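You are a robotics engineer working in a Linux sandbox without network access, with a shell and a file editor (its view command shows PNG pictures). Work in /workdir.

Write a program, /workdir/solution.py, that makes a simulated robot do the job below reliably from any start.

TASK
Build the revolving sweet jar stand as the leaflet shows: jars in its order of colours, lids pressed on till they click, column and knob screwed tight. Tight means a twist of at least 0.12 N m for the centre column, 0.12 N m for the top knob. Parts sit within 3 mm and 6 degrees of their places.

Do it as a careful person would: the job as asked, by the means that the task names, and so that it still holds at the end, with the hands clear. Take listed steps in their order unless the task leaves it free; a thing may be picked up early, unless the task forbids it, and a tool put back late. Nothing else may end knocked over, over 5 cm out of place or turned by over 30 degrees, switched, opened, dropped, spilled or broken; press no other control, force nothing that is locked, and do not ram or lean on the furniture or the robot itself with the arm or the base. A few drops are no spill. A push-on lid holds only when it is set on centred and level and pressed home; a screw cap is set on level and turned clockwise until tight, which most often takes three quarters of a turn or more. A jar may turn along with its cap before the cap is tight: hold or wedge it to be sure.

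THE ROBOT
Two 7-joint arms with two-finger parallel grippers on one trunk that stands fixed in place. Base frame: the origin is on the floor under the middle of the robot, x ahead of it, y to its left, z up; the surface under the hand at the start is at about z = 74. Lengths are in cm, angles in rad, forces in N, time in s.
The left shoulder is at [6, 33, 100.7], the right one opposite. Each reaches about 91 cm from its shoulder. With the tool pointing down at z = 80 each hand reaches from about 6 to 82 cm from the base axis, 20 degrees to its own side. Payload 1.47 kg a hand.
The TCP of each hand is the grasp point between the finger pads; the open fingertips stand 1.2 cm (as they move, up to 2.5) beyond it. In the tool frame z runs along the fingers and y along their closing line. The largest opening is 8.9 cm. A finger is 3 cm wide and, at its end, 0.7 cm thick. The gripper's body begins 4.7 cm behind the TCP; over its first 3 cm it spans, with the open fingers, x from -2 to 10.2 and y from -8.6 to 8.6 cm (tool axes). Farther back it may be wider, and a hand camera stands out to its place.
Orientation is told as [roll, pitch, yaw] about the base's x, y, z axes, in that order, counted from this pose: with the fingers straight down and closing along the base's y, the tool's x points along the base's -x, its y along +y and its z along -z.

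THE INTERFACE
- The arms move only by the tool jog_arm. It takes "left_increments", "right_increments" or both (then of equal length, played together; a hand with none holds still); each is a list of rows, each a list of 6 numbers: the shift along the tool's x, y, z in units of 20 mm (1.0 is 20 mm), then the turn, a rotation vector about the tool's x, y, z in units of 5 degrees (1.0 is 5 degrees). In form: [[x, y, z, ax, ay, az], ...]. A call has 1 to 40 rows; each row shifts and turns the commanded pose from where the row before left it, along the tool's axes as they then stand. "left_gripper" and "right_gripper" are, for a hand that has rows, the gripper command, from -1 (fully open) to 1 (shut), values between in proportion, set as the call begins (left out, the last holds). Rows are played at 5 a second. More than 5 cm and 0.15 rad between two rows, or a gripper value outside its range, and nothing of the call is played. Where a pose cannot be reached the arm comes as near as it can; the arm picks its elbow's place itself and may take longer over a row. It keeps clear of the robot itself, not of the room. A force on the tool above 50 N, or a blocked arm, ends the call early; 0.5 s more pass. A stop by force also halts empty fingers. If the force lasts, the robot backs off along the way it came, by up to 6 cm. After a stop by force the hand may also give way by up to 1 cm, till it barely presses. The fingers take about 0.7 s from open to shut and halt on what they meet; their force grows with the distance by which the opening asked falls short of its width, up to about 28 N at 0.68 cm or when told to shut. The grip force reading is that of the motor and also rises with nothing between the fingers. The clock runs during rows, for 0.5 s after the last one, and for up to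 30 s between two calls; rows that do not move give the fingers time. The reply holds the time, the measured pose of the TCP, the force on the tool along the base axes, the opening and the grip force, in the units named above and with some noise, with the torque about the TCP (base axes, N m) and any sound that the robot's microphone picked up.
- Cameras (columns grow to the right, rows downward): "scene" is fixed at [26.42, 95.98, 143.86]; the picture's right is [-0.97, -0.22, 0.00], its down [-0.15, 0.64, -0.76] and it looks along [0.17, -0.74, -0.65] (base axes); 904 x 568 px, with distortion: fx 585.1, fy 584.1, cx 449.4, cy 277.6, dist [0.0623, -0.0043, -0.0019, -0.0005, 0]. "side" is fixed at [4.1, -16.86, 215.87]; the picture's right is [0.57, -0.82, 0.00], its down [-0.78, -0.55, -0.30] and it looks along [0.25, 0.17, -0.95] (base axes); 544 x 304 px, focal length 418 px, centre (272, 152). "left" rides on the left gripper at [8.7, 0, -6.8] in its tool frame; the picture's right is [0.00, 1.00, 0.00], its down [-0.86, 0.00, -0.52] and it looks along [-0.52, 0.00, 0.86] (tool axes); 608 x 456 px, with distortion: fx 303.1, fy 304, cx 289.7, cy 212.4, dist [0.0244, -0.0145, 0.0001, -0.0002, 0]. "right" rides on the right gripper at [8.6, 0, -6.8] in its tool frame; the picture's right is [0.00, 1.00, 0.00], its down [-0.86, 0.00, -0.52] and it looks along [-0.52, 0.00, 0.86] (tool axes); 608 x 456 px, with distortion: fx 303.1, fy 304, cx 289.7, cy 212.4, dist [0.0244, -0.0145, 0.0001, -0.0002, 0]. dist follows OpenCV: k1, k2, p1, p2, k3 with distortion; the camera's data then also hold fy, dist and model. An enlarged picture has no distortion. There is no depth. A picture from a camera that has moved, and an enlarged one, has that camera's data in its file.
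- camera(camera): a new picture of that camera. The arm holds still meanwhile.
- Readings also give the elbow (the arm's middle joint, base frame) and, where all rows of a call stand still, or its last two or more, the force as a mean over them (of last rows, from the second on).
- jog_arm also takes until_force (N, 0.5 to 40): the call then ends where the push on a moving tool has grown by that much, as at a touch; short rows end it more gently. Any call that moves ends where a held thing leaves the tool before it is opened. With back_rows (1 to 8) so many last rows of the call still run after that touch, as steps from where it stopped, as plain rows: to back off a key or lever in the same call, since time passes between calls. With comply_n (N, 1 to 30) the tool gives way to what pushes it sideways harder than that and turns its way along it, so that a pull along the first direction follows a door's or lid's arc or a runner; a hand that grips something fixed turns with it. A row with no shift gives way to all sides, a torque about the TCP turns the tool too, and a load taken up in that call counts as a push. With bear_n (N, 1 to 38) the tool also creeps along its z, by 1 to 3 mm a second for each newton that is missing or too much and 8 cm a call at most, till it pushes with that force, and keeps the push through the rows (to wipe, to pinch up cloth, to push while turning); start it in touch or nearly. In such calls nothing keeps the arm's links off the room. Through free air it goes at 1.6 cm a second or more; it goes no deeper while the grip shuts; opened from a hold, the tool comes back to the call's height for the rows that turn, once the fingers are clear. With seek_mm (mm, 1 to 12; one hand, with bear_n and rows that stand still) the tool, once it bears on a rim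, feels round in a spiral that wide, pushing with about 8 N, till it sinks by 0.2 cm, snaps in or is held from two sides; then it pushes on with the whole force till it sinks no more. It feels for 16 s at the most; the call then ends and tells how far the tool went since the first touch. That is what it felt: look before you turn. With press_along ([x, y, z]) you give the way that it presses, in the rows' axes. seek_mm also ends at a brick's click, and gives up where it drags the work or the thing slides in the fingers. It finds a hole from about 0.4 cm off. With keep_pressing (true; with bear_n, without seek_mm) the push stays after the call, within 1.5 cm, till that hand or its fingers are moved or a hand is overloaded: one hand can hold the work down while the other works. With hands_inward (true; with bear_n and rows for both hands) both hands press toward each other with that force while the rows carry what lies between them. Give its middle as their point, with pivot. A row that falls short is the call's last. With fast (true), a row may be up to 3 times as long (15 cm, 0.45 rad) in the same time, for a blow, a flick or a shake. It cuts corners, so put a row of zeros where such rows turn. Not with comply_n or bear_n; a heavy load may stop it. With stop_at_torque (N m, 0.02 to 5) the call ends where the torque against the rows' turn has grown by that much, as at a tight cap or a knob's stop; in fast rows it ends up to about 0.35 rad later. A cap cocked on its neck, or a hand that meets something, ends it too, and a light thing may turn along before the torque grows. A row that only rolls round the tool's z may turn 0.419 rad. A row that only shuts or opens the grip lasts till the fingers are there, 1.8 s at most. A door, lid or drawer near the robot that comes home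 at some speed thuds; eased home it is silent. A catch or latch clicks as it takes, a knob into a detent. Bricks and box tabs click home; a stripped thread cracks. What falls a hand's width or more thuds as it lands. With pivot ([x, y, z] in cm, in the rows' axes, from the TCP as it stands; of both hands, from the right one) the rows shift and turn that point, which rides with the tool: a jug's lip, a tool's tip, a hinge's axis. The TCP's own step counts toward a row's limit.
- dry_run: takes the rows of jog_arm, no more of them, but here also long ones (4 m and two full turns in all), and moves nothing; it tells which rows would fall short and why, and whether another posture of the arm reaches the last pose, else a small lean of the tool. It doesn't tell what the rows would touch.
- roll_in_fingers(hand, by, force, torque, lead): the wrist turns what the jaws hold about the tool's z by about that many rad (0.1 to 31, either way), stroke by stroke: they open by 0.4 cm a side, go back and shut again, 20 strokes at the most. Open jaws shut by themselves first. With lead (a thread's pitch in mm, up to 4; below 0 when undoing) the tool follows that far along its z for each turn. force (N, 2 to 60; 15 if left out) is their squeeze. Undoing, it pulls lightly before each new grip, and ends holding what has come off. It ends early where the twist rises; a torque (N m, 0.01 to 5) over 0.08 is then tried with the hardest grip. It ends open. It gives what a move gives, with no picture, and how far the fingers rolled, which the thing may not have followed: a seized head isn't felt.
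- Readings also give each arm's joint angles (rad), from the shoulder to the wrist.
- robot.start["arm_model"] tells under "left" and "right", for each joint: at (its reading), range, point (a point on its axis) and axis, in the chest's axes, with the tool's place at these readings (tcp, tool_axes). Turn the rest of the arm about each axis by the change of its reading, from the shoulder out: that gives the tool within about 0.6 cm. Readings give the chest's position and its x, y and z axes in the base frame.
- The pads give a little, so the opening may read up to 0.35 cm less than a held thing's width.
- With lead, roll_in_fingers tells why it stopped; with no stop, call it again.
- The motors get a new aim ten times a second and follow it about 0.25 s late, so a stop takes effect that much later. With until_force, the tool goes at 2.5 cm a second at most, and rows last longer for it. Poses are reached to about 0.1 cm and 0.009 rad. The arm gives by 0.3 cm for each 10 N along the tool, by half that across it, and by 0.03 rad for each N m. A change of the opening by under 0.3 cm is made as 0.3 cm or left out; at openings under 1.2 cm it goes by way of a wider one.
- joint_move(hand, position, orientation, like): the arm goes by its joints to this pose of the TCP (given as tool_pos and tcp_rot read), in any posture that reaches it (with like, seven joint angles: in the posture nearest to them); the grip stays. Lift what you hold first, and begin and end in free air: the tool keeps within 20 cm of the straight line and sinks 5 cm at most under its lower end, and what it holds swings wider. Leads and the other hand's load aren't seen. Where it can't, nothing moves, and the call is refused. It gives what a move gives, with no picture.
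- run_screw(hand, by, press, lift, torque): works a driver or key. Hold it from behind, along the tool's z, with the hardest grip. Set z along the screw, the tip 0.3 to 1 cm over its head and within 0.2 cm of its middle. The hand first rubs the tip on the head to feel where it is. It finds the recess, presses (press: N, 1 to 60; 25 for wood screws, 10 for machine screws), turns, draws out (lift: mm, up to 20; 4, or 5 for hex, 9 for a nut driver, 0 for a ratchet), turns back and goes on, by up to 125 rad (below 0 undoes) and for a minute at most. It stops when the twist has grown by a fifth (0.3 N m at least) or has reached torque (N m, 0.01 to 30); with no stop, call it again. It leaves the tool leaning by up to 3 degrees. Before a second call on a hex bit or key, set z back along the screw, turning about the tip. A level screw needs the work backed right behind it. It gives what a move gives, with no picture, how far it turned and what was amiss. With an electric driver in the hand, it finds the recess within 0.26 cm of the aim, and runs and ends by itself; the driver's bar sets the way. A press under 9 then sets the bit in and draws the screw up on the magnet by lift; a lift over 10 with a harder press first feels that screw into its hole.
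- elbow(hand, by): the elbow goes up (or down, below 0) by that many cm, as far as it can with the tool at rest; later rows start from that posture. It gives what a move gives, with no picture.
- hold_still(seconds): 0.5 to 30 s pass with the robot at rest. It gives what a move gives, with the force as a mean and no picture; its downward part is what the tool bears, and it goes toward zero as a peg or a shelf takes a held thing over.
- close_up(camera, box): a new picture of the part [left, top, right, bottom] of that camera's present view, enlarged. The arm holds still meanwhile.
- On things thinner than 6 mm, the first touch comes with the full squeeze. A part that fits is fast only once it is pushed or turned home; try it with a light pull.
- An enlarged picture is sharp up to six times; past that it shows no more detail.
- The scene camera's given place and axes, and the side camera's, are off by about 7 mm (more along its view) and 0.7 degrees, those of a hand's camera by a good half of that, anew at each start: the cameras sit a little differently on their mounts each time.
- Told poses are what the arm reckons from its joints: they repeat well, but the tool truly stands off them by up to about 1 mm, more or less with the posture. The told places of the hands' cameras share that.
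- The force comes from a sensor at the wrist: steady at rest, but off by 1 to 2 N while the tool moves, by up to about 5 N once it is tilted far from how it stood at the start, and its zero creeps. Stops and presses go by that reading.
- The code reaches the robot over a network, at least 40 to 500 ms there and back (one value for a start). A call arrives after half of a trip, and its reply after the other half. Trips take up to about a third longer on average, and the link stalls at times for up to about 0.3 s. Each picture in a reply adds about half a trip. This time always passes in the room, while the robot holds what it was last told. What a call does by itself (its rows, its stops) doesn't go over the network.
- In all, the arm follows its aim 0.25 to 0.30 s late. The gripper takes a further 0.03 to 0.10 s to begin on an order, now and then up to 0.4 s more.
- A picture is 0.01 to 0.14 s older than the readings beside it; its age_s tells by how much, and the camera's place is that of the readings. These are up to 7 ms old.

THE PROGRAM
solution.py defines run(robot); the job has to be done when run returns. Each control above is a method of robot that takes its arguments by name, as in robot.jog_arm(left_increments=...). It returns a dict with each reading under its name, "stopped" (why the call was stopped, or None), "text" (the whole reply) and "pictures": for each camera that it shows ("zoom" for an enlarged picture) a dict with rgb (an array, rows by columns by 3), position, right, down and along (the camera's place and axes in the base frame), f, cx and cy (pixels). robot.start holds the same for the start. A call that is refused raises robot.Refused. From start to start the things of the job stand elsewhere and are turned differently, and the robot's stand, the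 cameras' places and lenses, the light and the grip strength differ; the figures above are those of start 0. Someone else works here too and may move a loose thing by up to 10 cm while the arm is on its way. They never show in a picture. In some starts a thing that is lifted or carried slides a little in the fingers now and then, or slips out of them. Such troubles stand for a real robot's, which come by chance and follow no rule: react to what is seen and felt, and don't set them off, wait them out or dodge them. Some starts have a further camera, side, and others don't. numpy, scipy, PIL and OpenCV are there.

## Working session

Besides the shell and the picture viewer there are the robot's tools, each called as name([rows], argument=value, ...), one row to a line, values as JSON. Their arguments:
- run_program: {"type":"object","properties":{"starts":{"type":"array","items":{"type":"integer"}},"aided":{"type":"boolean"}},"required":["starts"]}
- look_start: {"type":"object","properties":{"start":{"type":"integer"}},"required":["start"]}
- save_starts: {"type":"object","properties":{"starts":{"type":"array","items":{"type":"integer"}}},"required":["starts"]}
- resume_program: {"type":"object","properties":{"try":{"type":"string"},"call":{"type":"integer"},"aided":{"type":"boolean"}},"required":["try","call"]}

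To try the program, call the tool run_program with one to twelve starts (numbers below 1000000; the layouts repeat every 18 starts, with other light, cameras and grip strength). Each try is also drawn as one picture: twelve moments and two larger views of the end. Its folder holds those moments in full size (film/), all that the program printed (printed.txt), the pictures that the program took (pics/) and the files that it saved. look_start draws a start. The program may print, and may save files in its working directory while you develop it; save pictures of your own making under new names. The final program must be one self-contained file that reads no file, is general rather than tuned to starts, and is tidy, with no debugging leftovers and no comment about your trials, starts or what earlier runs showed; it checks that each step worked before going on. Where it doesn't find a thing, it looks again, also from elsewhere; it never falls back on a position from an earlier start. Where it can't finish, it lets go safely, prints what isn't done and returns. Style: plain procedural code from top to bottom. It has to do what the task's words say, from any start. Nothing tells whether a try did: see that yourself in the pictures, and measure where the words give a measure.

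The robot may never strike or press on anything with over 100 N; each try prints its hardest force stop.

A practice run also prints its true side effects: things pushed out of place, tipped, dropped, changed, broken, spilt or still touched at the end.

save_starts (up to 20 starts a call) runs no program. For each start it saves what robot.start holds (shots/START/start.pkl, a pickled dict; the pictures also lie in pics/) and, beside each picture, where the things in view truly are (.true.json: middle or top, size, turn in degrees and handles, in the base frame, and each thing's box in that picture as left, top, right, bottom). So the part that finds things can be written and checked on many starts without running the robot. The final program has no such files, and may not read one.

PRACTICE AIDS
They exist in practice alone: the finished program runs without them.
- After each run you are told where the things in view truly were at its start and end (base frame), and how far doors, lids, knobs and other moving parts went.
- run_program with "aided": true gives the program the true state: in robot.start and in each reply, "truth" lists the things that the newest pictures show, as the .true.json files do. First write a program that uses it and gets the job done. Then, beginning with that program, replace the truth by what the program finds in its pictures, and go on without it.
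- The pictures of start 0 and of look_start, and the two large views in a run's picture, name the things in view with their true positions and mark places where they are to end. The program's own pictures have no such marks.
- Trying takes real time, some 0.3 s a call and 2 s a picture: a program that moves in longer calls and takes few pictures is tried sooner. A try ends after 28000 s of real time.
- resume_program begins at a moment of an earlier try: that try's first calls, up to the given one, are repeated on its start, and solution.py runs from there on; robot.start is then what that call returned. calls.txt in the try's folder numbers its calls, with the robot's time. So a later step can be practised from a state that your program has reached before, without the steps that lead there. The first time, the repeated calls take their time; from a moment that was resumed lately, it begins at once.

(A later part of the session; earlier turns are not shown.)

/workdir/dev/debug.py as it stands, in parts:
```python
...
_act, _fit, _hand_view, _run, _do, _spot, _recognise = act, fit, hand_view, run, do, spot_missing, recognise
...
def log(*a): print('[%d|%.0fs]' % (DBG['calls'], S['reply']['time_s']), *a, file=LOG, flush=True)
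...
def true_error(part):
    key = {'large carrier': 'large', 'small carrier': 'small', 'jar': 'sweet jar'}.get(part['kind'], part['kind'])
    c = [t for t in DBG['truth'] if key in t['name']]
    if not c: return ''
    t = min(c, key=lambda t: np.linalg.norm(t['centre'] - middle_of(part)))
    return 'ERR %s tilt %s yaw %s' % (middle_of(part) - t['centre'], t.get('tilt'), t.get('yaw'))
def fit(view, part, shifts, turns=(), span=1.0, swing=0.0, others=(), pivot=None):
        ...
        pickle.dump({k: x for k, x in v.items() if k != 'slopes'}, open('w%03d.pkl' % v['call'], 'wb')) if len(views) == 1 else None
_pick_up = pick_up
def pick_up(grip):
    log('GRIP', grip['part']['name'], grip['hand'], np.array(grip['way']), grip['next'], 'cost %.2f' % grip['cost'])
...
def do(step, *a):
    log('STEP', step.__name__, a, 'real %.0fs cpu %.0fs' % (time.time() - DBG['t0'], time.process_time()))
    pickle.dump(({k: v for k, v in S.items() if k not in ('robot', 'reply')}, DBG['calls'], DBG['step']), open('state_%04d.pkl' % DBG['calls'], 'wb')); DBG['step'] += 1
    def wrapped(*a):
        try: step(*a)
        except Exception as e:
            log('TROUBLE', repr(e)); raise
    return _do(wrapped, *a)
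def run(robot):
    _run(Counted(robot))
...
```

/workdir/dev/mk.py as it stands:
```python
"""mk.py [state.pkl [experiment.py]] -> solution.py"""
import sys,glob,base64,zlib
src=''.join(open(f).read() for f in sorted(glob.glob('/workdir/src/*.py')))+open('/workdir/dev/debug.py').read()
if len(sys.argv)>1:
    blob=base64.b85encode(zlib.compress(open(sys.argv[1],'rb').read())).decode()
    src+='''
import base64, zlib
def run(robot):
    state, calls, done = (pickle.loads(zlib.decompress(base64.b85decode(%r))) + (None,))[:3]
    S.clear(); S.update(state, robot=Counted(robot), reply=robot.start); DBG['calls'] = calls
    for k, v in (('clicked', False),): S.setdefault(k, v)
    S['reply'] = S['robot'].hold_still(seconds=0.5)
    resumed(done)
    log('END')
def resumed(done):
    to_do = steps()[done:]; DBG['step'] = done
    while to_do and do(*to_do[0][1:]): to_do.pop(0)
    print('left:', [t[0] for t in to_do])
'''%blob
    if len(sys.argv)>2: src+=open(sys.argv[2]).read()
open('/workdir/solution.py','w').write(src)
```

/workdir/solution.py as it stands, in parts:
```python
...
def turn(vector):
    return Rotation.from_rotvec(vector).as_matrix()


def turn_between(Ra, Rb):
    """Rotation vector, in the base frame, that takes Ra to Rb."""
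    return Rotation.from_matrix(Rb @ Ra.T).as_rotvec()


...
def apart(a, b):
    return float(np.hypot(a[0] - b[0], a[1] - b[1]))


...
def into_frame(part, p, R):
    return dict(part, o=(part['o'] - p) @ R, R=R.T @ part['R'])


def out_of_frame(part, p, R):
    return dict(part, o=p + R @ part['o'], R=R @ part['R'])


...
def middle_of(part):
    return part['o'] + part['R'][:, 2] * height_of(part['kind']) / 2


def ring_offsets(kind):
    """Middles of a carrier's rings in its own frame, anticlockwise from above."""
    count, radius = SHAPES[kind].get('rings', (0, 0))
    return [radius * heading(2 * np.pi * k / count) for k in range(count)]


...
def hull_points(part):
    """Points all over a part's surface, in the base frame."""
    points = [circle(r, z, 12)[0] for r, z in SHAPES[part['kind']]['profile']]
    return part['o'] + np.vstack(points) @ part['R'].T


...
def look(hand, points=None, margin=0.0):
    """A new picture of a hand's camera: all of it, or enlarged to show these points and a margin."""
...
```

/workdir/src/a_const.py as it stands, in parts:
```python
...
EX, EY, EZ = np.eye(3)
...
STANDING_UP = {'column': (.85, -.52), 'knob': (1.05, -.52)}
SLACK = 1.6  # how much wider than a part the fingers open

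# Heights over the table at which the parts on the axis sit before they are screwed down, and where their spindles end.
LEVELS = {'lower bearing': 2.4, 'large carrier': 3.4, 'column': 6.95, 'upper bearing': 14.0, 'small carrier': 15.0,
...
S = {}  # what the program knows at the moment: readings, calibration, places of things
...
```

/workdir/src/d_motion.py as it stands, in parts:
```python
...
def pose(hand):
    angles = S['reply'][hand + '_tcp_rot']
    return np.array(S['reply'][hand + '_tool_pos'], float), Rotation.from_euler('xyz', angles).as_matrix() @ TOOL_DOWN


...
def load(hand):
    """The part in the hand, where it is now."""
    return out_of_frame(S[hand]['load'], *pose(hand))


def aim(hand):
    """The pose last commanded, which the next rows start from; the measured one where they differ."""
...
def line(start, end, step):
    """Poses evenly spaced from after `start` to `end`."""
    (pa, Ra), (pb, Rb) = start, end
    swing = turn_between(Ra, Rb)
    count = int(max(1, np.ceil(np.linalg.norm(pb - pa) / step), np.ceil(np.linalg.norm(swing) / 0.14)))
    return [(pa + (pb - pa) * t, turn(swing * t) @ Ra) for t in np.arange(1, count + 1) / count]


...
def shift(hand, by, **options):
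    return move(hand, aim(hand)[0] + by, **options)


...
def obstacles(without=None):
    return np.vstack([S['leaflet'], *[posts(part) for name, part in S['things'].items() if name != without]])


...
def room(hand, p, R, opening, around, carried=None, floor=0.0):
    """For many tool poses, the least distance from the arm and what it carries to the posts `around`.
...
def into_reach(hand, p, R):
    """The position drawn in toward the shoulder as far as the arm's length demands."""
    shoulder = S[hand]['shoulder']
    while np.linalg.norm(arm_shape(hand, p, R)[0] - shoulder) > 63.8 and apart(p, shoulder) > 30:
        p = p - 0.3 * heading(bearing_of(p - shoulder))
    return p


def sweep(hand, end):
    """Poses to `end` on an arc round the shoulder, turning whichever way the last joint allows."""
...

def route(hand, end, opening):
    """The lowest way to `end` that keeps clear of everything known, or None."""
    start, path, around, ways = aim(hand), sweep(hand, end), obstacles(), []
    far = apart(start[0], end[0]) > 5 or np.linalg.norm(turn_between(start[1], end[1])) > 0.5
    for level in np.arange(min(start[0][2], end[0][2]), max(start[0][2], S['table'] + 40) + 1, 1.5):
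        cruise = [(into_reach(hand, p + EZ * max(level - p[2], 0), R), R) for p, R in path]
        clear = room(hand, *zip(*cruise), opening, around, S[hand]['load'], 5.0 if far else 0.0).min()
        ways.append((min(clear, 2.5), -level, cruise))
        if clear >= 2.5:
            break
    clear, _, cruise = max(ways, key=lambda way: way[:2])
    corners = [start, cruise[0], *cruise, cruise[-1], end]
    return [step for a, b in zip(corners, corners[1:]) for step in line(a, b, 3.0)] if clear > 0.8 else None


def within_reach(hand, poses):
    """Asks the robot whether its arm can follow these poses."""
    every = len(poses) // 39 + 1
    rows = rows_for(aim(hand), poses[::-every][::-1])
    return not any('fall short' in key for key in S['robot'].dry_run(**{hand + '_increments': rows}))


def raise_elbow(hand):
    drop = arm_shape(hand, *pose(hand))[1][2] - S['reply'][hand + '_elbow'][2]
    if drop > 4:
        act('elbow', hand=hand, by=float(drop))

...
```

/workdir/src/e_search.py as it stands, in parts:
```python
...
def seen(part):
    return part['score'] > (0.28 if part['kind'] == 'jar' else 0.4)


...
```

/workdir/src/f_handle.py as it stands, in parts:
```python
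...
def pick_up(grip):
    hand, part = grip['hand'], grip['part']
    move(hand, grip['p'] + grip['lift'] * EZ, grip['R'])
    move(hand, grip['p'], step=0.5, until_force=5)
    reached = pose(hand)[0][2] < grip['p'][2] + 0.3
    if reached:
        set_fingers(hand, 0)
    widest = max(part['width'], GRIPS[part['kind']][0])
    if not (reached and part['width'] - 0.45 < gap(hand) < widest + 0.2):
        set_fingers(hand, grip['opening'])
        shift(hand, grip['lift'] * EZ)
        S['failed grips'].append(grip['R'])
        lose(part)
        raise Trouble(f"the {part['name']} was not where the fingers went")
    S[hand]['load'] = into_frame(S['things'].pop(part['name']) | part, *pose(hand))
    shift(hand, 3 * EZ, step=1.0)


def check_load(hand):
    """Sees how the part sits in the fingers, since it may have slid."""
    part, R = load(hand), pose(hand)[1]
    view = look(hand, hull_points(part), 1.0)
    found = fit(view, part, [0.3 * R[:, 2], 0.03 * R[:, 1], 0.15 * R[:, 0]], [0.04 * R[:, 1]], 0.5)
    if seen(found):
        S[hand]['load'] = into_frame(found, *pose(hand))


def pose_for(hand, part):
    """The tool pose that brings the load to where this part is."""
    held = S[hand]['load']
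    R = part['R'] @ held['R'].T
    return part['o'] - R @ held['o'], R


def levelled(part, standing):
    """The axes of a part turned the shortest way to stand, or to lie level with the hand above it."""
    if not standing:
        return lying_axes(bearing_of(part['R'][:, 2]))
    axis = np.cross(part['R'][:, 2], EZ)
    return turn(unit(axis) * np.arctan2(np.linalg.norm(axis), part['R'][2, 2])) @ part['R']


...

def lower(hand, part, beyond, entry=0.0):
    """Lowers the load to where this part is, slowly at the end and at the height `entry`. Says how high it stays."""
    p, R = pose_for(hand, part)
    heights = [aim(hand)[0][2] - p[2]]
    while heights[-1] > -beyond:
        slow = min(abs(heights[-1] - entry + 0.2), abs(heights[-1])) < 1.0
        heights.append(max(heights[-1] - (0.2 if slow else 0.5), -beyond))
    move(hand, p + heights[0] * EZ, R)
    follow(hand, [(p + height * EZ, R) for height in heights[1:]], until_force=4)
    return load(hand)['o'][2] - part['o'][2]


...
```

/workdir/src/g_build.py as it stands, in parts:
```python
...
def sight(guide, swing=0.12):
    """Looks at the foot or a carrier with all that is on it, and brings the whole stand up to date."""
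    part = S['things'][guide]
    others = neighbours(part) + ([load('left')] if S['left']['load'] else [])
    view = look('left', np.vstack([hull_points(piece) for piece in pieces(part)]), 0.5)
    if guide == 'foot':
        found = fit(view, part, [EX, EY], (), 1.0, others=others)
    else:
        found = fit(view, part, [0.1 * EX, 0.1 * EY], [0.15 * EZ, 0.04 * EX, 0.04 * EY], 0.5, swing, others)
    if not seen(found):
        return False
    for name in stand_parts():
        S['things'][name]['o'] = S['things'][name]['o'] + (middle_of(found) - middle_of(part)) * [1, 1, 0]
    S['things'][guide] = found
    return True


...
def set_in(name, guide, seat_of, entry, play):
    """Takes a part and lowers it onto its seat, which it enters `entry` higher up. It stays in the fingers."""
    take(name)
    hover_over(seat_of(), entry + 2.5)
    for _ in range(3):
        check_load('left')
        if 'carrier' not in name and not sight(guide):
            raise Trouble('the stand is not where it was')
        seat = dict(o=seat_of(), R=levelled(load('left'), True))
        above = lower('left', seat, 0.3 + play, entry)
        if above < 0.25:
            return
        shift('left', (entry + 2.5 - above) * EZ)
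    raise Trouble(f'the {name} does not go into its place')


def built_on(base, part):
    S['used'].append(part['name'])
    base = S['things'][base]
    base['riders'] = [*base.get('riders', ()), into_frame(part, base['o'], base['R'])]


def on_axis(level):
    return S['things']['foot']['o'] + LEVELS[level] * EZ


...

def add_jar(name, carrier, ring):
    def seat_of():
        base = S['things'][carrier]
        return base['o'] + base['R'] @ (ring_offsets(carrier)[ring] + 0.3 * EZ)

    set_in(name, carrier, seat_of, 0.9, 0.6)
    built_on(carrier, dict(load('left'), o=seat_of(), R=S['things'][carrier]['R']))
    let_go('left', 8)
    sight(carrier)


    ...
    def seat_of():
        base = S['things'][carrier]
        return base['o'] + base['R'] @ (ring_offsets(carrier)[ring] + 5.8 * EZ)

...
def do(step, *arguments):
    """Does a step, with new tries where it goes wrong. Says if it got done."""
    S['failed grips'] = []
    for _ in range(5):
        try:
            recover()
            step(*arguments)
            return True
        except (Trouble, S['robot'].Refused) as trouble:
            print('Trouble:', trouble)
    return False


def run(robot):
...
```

```bash
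cd /workdir && cp -r src src_v1 && python3 - <<'EOF'
import re
def sub(f, a, b, n=1):
    s=open(f).read(); assert s.count(a)>=1, (f,a); open(f,'w').write(s.replace(a,b) if n==0 else s.replace(a,b,n))
s=open('src/d_motion.py').read()
i=s.index('def route('); j=s.index('def within_reach')
s=s[:i]+'''def route(hand, end, opening):
    """The lowest way to `end` that keeps clear of everything known, or None."""
    start, path, around = aim(hand), sweep(hand, end), obstacles()
    far = apart(start[0], end[0]) > 5 or np.linalg.norm(turn_between(start[1], end[1])) > 0.5

    def lifted(heights):
        return [(into_reach(hand, p + EZ * (height - p[2]), R), R) for (p, R), height in zip(path, heights)]

    def clearance(heights):
        return np.minimum(room(hand, *zip(*lifted(heights)), opening, around, S[hand]['load'], CRUISE * far), 2.5)

    low, clear = min(start[0][2], end[0][2]), []
    while not clear or (clear[-1].min() < 2.5 and low + 1.5 * len(clear) < S['table'] + 42):
        clear.append(clearance(np.full(len(path), low + 1.5 * len(clear))))
    needed = low + 1.5 * np.argmax(clear, axis=0)
    needed[0], needed[-1] = max(needed[0], start[0][2]), max(needed[-1], end[0][2])
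    needed = np.max([np.r_[needed[1:], 0], needed, np.r_[0, needed[:-1]]], axis=0)
    heights = np.minimum(np.maximum.accumulate(needed), np.maximum.accumulate(needed[::-1])[::-1])
    ramp = 4.0 * np.abs(np.arange(len(path))[:, None] - np.arange(len(path)))
    heights = (heights - ramp).max(1)
    corners = [start, *lifted(heights)[:1], *lifted(heights), *lifted(heights)[-1:], end]
    poses = [step for a, b in zip(corners, corners[1:]) for step in line(a, b, 4.8 if a[1] is not b[1] else 3.0)]
    return poses if clearance(heights).min() > 0.8 else None


'''+s[j:]
open('src/d_motion.py','w').write(s)
sub('src/a_const.py',"SLACK = 1.6  # how much wider than a part the fingers open\n","SLACK = 1.6  # how much wider than a part the fingers open\nCRUISE = 4.5  # least height over the table, beyond the usual clearance, of a hand on its way\n")
sub('src/e_search.py',"(0.28 if part['kind'] == 'jar' else 0.4)","(0.42 if part['kind'] == 'jar' else 0.45)")
s=open('src/f_handle.py').read()
i=s.index('def check_load('); j=s.index('def pose_for')
s=s[:i]+'''def look_at_load(hand):
    """The load as it looks in the hand's camera, in the tool frame."""
    part, R = load(hand), pose(hand)[1]
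    view = look(hand, hull_points(part), 1.0)
    found = fit(view, part, [0.3 * R[:, 2], 0.03 * R[:, 1], 0.15 * R[:, 0]], [0.04 * R[:, 1]], 0.5)
    return into_frame(found, *pose(hand))


def check_load(hand):
    """Sees how far the part has slid in the fingers since it was last looked at."""
    before, now = S[hand]['look'], look_at_load(hand)
    if seen(before) and seen(now):
        S[hand]['load'] = out_of_frame(into_frame(S[hand]['load'], before['o'], before['R']), now['o'], now['R'])
        S[hand]['look'] = now


'''+s[j:]
s=s.replace("""*pose(hand))
    shift(hand, 3 * EZ, step=1.0)""","""*pose(hand))
    S[hand]['look'] = look_at_load(hand)
    shift(hand, 3 * EZ, step=1.0)""")
s=s.replace("def lower(hand, part, beyond, entry=0.0):","def lower(hand, part, beyond, entry=0.0, push=4):").replace("heights[1:]], until_force=4)","heights[1:]], until_force=push)")
open('src/f_handle.py','w').write(s)
s=open('src/g_build.py').read()
s=s.replace("""        if above < 0.25:
            return
""","""        if above > 0.2:
            above = lower('left', seat, 0.3 + play, entry, 8)
        if above < 0.3:
            return
""")
s=s.replace("""        base = S['things'][carrier]
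        return base['o'] + base['R'] @ (ring_offsets(carrier)[ring] + 0.3 * EZ)

    set_in(name, carrier, seat_of, 0.9, 0.6)
    built_on(carrier, dict(load('left'), o=seat_of(), R=S['things'][carrier]['R']))
""","""        return over_ring(carrier, ring, 0.3, 1.015) * [1, 1, 0] + (on_axis(carrier)[2] + 0.3) * EZ

    set_in(name, carrier, seat_of, 0.9, 0.4)
    built_on(carrier, dict(load('left'), o=over_ring(carrier, ring, 0.3), R=S['things'][carrier]['R']))
""")
s=s.replace("""        base = S['things'][carrier]
        return base['o'] + base['R'] @ (ring_offsets(carrier)[ring] + 5.8 * EZ)
""","""        return over_ring(carrier, ring, 5.8)
""")
s=s.replace("def add_jar(",'''def over_ring(carrier, ring, height, spread=1.0):
    base = S['things'][carrier]
    return base['o'] + base['R'] @ (spread * ring_offsets(carrier)[ring] + height * EZ)


def add_jar(''')
s=s.replace("""        found = fit(view, part, [0.1 * EX""","""        part = dict(part, R=turn(0.3 * turn_between(part['R'], levelled(part, True))) @ part['R'])
        found = fit(view, part, [0.1 * EX""")
open('src/g_build.py','w').write(s)
s=open('dev/debug.py').read()
s=s.replace("_pick_up = pick_up\n","""_check_load = check_load
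def check_load(hand):
    a = S[hand]['load']; w0 = load(hand); _check_load(hand); b = S[hand]['load']
    log('LOAD', a['name'], 'slid(tool)', middle_of(b) - middle_of(a), 'rot', turn_between(a['R'], b['R']), 'before', true_error(w0), 'after', true_error(load(hand)))
_lose = lose
def lose(part):
    log('LOSE', part['name'], part['o'], S['reply'].get('heard')); _lose(part)
_pick_up = pick_up
""")
s=s.replace("    return _do(wrapped, *a)\n","    return _do(wrapped, *a)\n")
open('dev/debug.py','w').write(s)
EOF
sed -i 's/    for _ in range(5):\n        try/X/' src/g_build.py
python3 - <<'EOF'
s=open('/workdir/src/g_build.py').read()
s=s.replace("""        except (Trouble, S['robot'].Refused) as trouble:
            print('Trouble:', trouble)
""","""        except (Trouble, S['robot'].Refused) as trouble:
            print('Trouble:', trouble)
            if 'not found' in str(trouble):
                break
""")
open('/workdir/src/g_build.py','w').write(s)
EOF
python3 dev/mk.py && python3 -m py_compile solution.py && echo ok
```

```text
ok
```

```bash
cd /workdir && python3 - <<'EOF'
s=open('src/d_motion.py').read()
s=s.replace("line(a, b, 4.8 if a[1] is not b[1] else 3.0)","line(a, b, 3.0)")
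s=s.replace("""    needed[0], needed[-1] = max(needed[0], start[0][2]), max(needed[-1], end[0][2])
""","""    direct = [0, -1] if S[hand]['load'] else slice(None)
    needed[direct] = np.maximum(needed, [p[2] for p, _ in path])[direct]
""")
open('src/d_motion.py','w').write(s)
EOF
python3 dev/mk.py && python3 -m py_compile solution.py && echo ok
```

```text
ok
```

run_program(starts=[1,2,3,4,5,6], aided=true)

```text
start 1: the program ran to its end; ended at 989 s after 540 calls; force stops 0; side effects: none; picture: runs/019_start1/film.png
truly, at the start (base frame, cm): jar stand foot middle [40.1, 21.6, 77.8], turned -93.0 degrees; thrust bearing middle [64.7, 35.5, 74.5], turned 47.0 degrees; large jar carrier middle [43.8, 46.4, 75.5], turned -89.0 degrees; red sweet jar middle [26.0, 75.2, 77.1], turned 38.0 degrees; yellow sweet jar middle [28.0, -5.1, 77.1], turned -88.0 degrees; green sweet jar middle [28.1, 49.2, 77.1], turned -69.0 degrees; purple sweet jar middle [44.7, -17.0, 77.1], turned 156.0 degrees; thrust bearing middle [55.7, -13.2, 74.5], turned 59.0 degrees; small jar carrier middle [46.2, -0.5, 75.5], turned -86.0 degrees; orange sweet jar middle [36.8, 61.8, 77.1], turned -47.0 degrees; blue sweet jar middle [31.1, -21.4, 77.1], turned -91.0 degrees; white sweet jar middle [45.0, -26.9, 77.1], turned 75.0 degrees; centre column middle [55.1, 21.0, 75.6], turned 74.0 degrees; top knob middle [61.4, -5.5, 75.3], turned 26.0 degrees; jar lid middle [65.1, 63.3, 75.3], turned 121.0 degrees; jar lid middle [26.4, 39.6, 75.3], turned 20.0 degrees
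truly, at the end (base frame, cm): jar stand foot middle [39.7, 21.6, 77.8], turned -94.0 degrees; thrust bearing middle [39.7, 21.6, 76.9], turned 50.0 degrees; large jar carrier middle [39.7, 21.6, 78.9], turned -80.0 degrees; red sweet jar middle [43.1, 26.7, 80.9], turned 57.0 degrees; yellow sweet jar middle [34.8, 25.1, 80.9], turned 53.0 degrees; green sweet jar middle [36.1, 16.7, 80.9], turned 132.0 degrees; purple sweet jar middle [44.6, 18.1, 80.9], turned 117.0 degrees; thrust bearing middle [39.7, 21.6, 88.5], turned 73.0 degrees; small jar carrier middle [39.8, 21.6, 90.5], turned -82.0 degrees; orange sweet jar middle [36.8, 61.8, 77.1], turned -47.0 degrees; blue sweet jar middle [31.1, -21.4, 77.1], turned -91.0 degrees; white sweet jar middle [45.0, -26.9, 77.1], turned 75.0 degrees; centre column middle [39.7, 21.6, 86.9], turned -104.0 degrees; top knob middle [54.1, 1.9, 75.7], turned 95.0 degrees; jar lid middle [34.8, 25.1, 84.5], turned 123.0 degrees; jar lid middle [26.4, 39.6, 75.3], turned 20.0 degrees
Trouble: the knob does not go into its place
Trouble: the knob does not go into its place
Trouble: the knob does not go into its place
Trouble: the knob does not go into its place
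Trouble: the knob does not go into its place
Not done: the knob, the orange jar, the blue jar, the white jar, the lid of the orange jar, the lid of the blue jar, the lid of the white jar

start 2: the program ran to its end; ended at 869 s after 518 calls; force stops 6, the hardest at 75 N; side effects: cj knob is still touched; cj tier2 is still touched; picture: runs/019_start2/film.png
truly, at the start (base frame, cm): jar stand foot middle [56.0, 21.6, 77.8], turned -91.0 degrees; thrust bearing middle [63.6, 59.1, 74.5], turned 68.0 degrees; large jar carrier middle [60.0, 45.0, 75.5], turned -89.0 degrees; red sweet jar middle [55.3, 62.9, 77.1], turned -13.0 degrees; yellow sweet jar middle [40.8, -2.9, 77.1], turned -91.0 degrees; green sweet jar middle [45.2, 51.2, 77.1], turned -175.0 degrees; purple sweet jar middle [43.3, -20.4, 77.1], turned 42.0 degrees; thrust bearing middle [77.8, 40.1, 74.5], turned 34.0 degrees; small jar carrier middle [65.1, -5.8, 75.5], turned -56.0 degrees; orange sweet jar middle [52.8, 76.0, 77.1], turned -64.0 degrees; blue sweet jar middle [44.0, -11.1, 77.1], turned 72.0 degrees; white sweet jar middle [71.3, -26.6, 77.1], turned 142.0 degrees; centre column middle [70.6, 14.6, 75.6], turned -136.0 degrees; top knob middle [48.6, -2.3, 75.3], turned 30.0 degrees; jar lid middle [43.2, 64.5, 75.3], turned 27.0 degrees; jar lid middle [41.0, 35.5, 75.3], turned -116.0 degrees
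truly, at the end (base frame, cm): jar stand foot middle [61.8, 31.8, 77.8], turned -112.0 degrees; thrust bearing middle [61.8, 31.9, 76.9], turned 48.0 degrees; large jar carrier middle [61.9, 31.9, 78.9], turned -108.0 degrees; red sweet jar middle [67.1, 34.0, 80.6], turned -14.0 degrees; yellow sweet jar middle [53.4, 33.7, 80.4], turned 98.0 degrees; green sweet jar middle [53.2, 13.1, 76.6], turned 11.0 degrees; purple sweet jar middle [64.7, 26.5, 80.9], turned 98.0 degrees; thrust bearing middle [61.9, 31.9, 88.5], turned 82.0 degrees; small jar carrier middle [61.8, 31.8, 90.5], turned -58.0 degrees; orange sweet jar middle [52.8, 76.0, 77.1], turned -64.0 degrees; blue sweet jar middle [44.0, -11.1, 77.1], turned 72.0 degrees; white sweet jar middle [71.3, -26.6, 77.1], turned 142.0 degrees; centre column middle [61.8, 31.8, 86.9], turned 72.0 degrees; top knob middle [67.1, 37.2, 91.1], turned 103.0 degrees; jar lid middle [66.1, 30.5, 80.8], turned 4.0 degrees; jar lid middle [64.7, 26.5, 84.5], turned 79.0 degrees
Trouble: the knob does not go into its place
Trouble: the knob does not go into its place
Trouble: the knob does not go into its place
Trouble: the knob does not go into its place
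Trouble: the left arm was stopped on its way
Trouble: the left arm was stopped on its way
Trouble: the left arm was stopped on its way
Trouble: the left arm was stopped on its way
Trouble: the left arm was stopped on its way
Trouble: the left arm was stopped on its way
Not done: the knob, the orange jar, the blue jar, the white jar, the lid of the orange jar, the lid of the blue jar, the lid of the white jar

start 3: the program ran to its end; ended at 1064 s after 501 calls; force stops 0; side effects: none; picture: runs/019_start3/film.png
truly, at the start (base frame, cm): jar stand foot middle [47.9, 17.0, 77.8], turned -92.0 degrees; thrust bearing middle [71.0, 39.3, 74.5], turned 33.0 degrees; large jar carrier middle [49.2, 40.0, 75.5], turned -90.0 degrees; red sweet jar middle [55.2, 58.2, 77.1], turned 35.0 degrees; yellow sweet jar middle [35.8, -0.6, 77.1], turned -92.0 degrees; green sweet jar middle [43.1, 60.2, 77.1], turned 17.0 degrees; purple sweet jar middle [38.0, -21.2, 77.1], turned 96.0 degrees; thrust bearing middle [66.5, 3.9, 74.5], turned 127.0 degrees; small jar carrier middle [49.6, -0.9, 75.5], turned -88.0 degrees; orange sweet jar middle [34.7, 47.3, 77.1], turned -16.0 degrees; blue sweet jar middle [45.4, -17.6, 77.1], turned -81.0 degrees; white sweet jar middle [47.1, -26.3, 77.1], turned 139.0 degrees; centre column middle [66.8, 29.9, 75.6], turned -149.0 degrees; top knob middle [66.9, 19.0, 75.3], turned -11.0 degrees; jar lid middle [77.6, 48.4, 75.3], turned 106.0 degrees; jar lid middle [34.8, 32.7, 75.3], turned 120.0 degrees
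truly, at the end (base frame, cm): jar stand foot middle [47.9, 17.0, 77.8], turned -91.0 degrees; thrust bearing middle [48.0, 17.1, 76.9], turned 34.0 degrees; large jar carrier middle [48.0, 17.1, 78.9], turned -88.0 degrees; red sweet jar middle [52.1, 21.5, 80.9], turned 27.0 degrees; yellow sweet jar middle [43.6, 21.2, 80.9], turned 62.0 degrees; green sweet jar middle [43.9, 12.6, 80.9], turned -171.0 degrees; purple sweet jar middle [52.4, 13.0, 80.9], turned 38.0 degrees; thrust bearing middle [47.9, 17.1, 88.5], turned 134.0 degrees; small jar carrier middle [48.0, 17.0, 90.5], turned -82.0 degrees; orange sweet jar middle [34.7, 47.3, 77.1], turned -16.0 degrees; blue sweet jar middle [45.4, -17.6, 77.1], turned -81.0 degrees; white sweet jar middle [47.1, -26.3, 77.1], turned 139.0 degrees; centre column middle [47.9, 17.0, 86.9], turned 96.0 degrees; top knob middle [56.1, 0.0, 75.7], turned 12.0 degrees; jar lid middle [77.6, 48.4, 75.3], turned 106.0 degrees; jar lid middle [43.9, 12.6, 84.5], turned 143.0 degrees
Trouble: the knob does not go into its place
Trouble: the knob does not go into its place
Trouble: the knob does not go into its place
Trouble: the knob does not go into its place
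Trouble: the knob does not go into its place
Not done: the knob, the orange jar, the blue jar, the white jar, the lid of the orange jar, the lid of the blue jar, the lid of the white jar

start 4: the program ran to its end; ended at 816 s after 450 calls; force stops 1, the hardest at 67 N; side effects: none; picture: runs/019_start4/film.png
truly, at the start (base frame, cm): jar stand foot middle [41.1, 25.2, 77.8], turned -56.0 degrees; thrust bearing middle [53.1, 64.5, 74.5], turned -168.0 degrees; large jar carrier middle [43.3, 48.5, 75.5], turned -90.0 degrees; red sweet jar middle [46.3, 63.0, 77.1], turned 28.0 degrees; yellow sweet jar middle [23.9, 10.4, 77.1], turned 28.0 degrees; green sweet jar middle [25.4, 59.0, 77.1], turned -87.0 degrees; purple sweet jar middle [27.5, -15.6, 77.1], turned -33.0 degrees; thrust bearing middle [57.2, 13.8, 74.5], turned 39.0 degrees; small jar carrier middle [41.1, 0.5, 75.5], turned -89.0 degrees; orange sweet jar middle [27.4, 50.5, 77.1], turned -94.0 degrees; blue sweet jar middle [62.1, -5.0, 77.1], turned 57.0 degrees; white sweet jar middle [39.7, -22.5, 77.1], turned 99.0 degrees; centre column middle [59.5, 43.5, 75.6], turned -48.0 degrees; top knob middle [25.9, 30.6, 75.3], turned -59.0 degrees; jar lid middle [64.8, 55.6, 75.3], turned 9.0 degrees; jar lid middle [35.5, 67.6, 75.3], turned 94.0 degrees
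truly, at the end (base frame, cm): jar stand foot middle [43.9, 23.2, 77.8], turned -58.0 degrees; thrust bearing middle [43.9, 23.2, 76.9], turned -169.0 degrees; large jar carrier middle [43.9, 23.1, 78.9], turned -85.0 degrees; red sweet jar middle [47.8, 27.7, 80.9], turned 70.0 degrees; yellow sweet jar middle [39.2, 26.9, 80.9], turned 138.0 degrees; green sweet jar middle [40.0, 18.5, 80.9], turned 56.0 degrees; purple sweet jar middle [51.2, 23.4, 80.8], turned -8.0 degrees; thrust bearing middle [43.9, 23.2, 88.5], turned 64.0 degrees; small jar carrier middle [44.0, 23.2, 90.5], turned -91.0 degrees; orange sweet jar middle [27.4, 50.5, 77.1], turned -94.0 degrees; blue sweet jar middle [62.1, -5.0, 77.1], turned 57.0 degrees; white sweet jar middle [39.7, -22.5, 77.1], turned 99.0 degrees; centre column middle [43.9, 23.2, 86.9], turned 100.0 degrees; top knob middle [43.9, 23.2, 94.6], turned 118.0 degrees; jar lid middle [40.0, 18.5, 84.5], turned 21.0 degrees; jar lid middle [35.5, 67.6, 75.3], turned 94.0 degrees
Trouble: the bearing 1 slipped out of the fingers
Trouble: the stand is not where it was
Trouble: the knob slipped out of the fingers
Trouble: the left arm was stopped on its way
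Trouble: the knob was not found
Not done: the knob, the orange jar, the blue jar, the white jar, the lid of the orange jar, the lid of the blue jar, the lid of the white jar

start 5: the program ran to its end; ended at 917 s after 479 calls; force stops 2, the hardest at 76 N; side effects: cj knob is still touched; picture: runs/019_start5/film.png
truly, at the start (base frame, cm): jar stand foot middle [54.8, 28.7, 77.8], turned -105.0 degrees; thrust bearing middle [71.8, 37.5, 74.5], turned -162.0 degrees; large jar carrier middle [58.3, 48.5, 75.5], turned -90.0 degrees; red sweet jar middle [79.1, 55.0, 77.1], turned 24.0 degrees; yellow sweet jar middle [54.8, -27.6, 77.1], turned 168.0 degrees; green sweet jar middle [49.3, 73.4, 77.1], turned 2.0 degrees; purple sweet jar middle [48.1, 5.6, 77.1], turned 104.0 degrees; thrust bearing middle [67.9, -12.4, 74.5], turned -166.0 degrees; small jar carrier middle [64.3, 1.7, 75.5], turned -108.0 degrees; orange sweet jar middle [40.0, 46.3, 77.1], turned -35.0 degrees; blue sweet jar middle [41.2, -12.6, 77.1], turned 85.0 degrees; white sweet jar middle [45.0, -21.6, 77.1], turned 172.0 degrees; centre column middle [71.3, 23.9, 75.6], turned 108.0 degrees; top knob middle [71.3, 46.8, 75.3], turned -5.0 degrees; jar lid middle [42.2, 68.8, 75.3], turned -166.0 degrees; jar lid middle [37.5, 38.0, 75.3], turned -20.0 degrees
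truly, at the end (base frame, cm): jar stand foot middle [57.9, 36.6, 77.8], turned -115.0 degrees; thrust bearing middle [57.9, 36.6, 76.9], turned -165.0 degrees; large jar carrier middle [57.9, 36.6, 79.0], turned -72.0 degrees; red sweet jar middle [61.2, 41.6, 80.3], turned 36.0 degrees; yellow sweet jar middle [40.4, 16.9, 76.6], turned 44.0 degrees; green sweet jar middle [38.1, 9.9, 76.6], turned 112.0 degrees; purple sweet jar middle [75.1, 19.7, 76.6], turned -35.0 degrees; thrust bearing middle [57.9, 36.6, 88.5], turned -141.0 degrees; small jar carrier middle [58.0, 36.7, 90.5], turned -69.0 degrees; orange sweet jar middle [40.0, 46.3, 77.1], turned -35.0 degrees; blue sweet jar middle [41.2, -12.6, 77.1], turned 85.0 degrees; white sweet jar middle [45.0, -21.6, 77.1], turned 172.0 degrees; centre column middle [57.9, 36.6, 86.9], turned -40.0 degrees; top knob middle [37.4, 50.0, 112.5], turned -53.0 degrees; jar lid middle [37.9, 19.5, 76.6], turned -136.0 degrees; jar lid middle [37.5, 38.0, 75.3], turned -20.0 degrees
Trouble: the bearing 1 slipped out of the fingers
Trouble: the knob slipped out of the fingers
Trouble: the knob does not go into its place
Trouble: the left arm was stopped on its way
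Trouble: the left arm was stopped on its way
Trouble: the knob slipped out of the fingers
Not done: the knob, the orange jar, the blue jar, the white jar, the lid of the orange jar, the lid of the blue jar, the lid of the white jar

start 6: the program ran to its end; ended at 1133 s after 582 calls; force stops 0; side effects: none; picture: runs/019_start6/film.png
truly, at the start (base frame, cm): jar stand foot middle [41.3, 18.5, 77.8], turned 90.0 degrees; thrust bearing middle [45.6, 4.9, 74.5], turned -39.0 degrees; large jar carrier middle [42.4, 37.2, 75.5], turned -91.0 degrees; red sweet jar middle [47.2, 62.0, 77.1], turned 19.0 degrees; yellow sweet jar middle [25.8, -6.5, 77.1], turned -139.0 degrees; green sweet jar middle [35.4, 56.4, 77.1], turned 77.0 degrees; purple sweet jar middle [39.6, -32.9, 77.1], turned -31.0 degrees; thrust bearing middle [53.9, 11.7, 74.5], turned -175.0 degrees; small jar carrier middle [43.9, -11.4, 75.5], turned -2.0 degrees; orange sweet jar middle [26.5, 37.9, 77.1], turned -147.0 degrees; blue sweet jar middle [28.8, -16.2, 77.1], turned -33.0 degrees; white sweet jar middle [53.4, -31.6, 77.1], turned 93.0 degrees; centre column middle [56.9, 21.1, 75.6], turned 169.0 degrees; top knob middle [62.5, 34.1, 75.3], turned -28.0 degrees; jar lid middle [30.5, 66.6, 75.3], turned 178.0 degrees; jar lid middle [27.1, 26.7, 75.3], turned 141.0 degrees
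truly, at the end (base frame, cm): jar stand foot middle [40.9, 18.6, 77.8], turned 91.0 degrees; thrust bearing middle [41.0, 18.6, 88.5], turned -45.0 degrees; large jar carrier middle [40.9, 18.6, 78.9], turned -89.0 degrees; red sweet jar middle [45.0, 23.0, 80.9], turned 28.0 degrees; yellow sweet jar middle [36.6, 22.9, 80.9], turned 114.0 degrees; green sweet jar middle [36.7, 14.3, 80.9], turned -80.0 degrees; purple sweet jar middle [45.3, 14.5, 80.9], turned 45.0 degrees; thrust bearing middle [40.9, 18.6, 76.9], turned 174.0 degrees; small jar carrier middle [41.0, 18.5, 90.5], turned -2.0 degrees; orange sweet jar middle [26.5, 37.9, 77.1], turned -147.0 degrees; blue sweet jar middle [28.8, -16.2, 77.1], turned -33.0 degrees; white sweet jar middle [53.4, -31.6, 77.1], turned 93.0 degrees; centre column middle [40.9, 18.6, 86.9], turned -100.0 degrees; top knob middle [62.0, 30.0, 75.7], turned -89.0 degrees; jar lid middle [36.7, 14.3, 84.5], turned 150.0 degrees; jar lid middle [27.1, 26.7, 75.3], turned 141.0 degrees
Trouble: the bearing 1 does not go into its place
Trouble: the knob does not go into its place
Trouble: the knob does not go into its place
Trouble: the knob does not go into its place
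Trouble: the knob does not go into its place
Trouble: the knob does not go into its place
Not done: the knob, the orange jar, the blue jar, the white jar, the lid of the orange jar, the lid of the blue jar, the lid of the white jar
```

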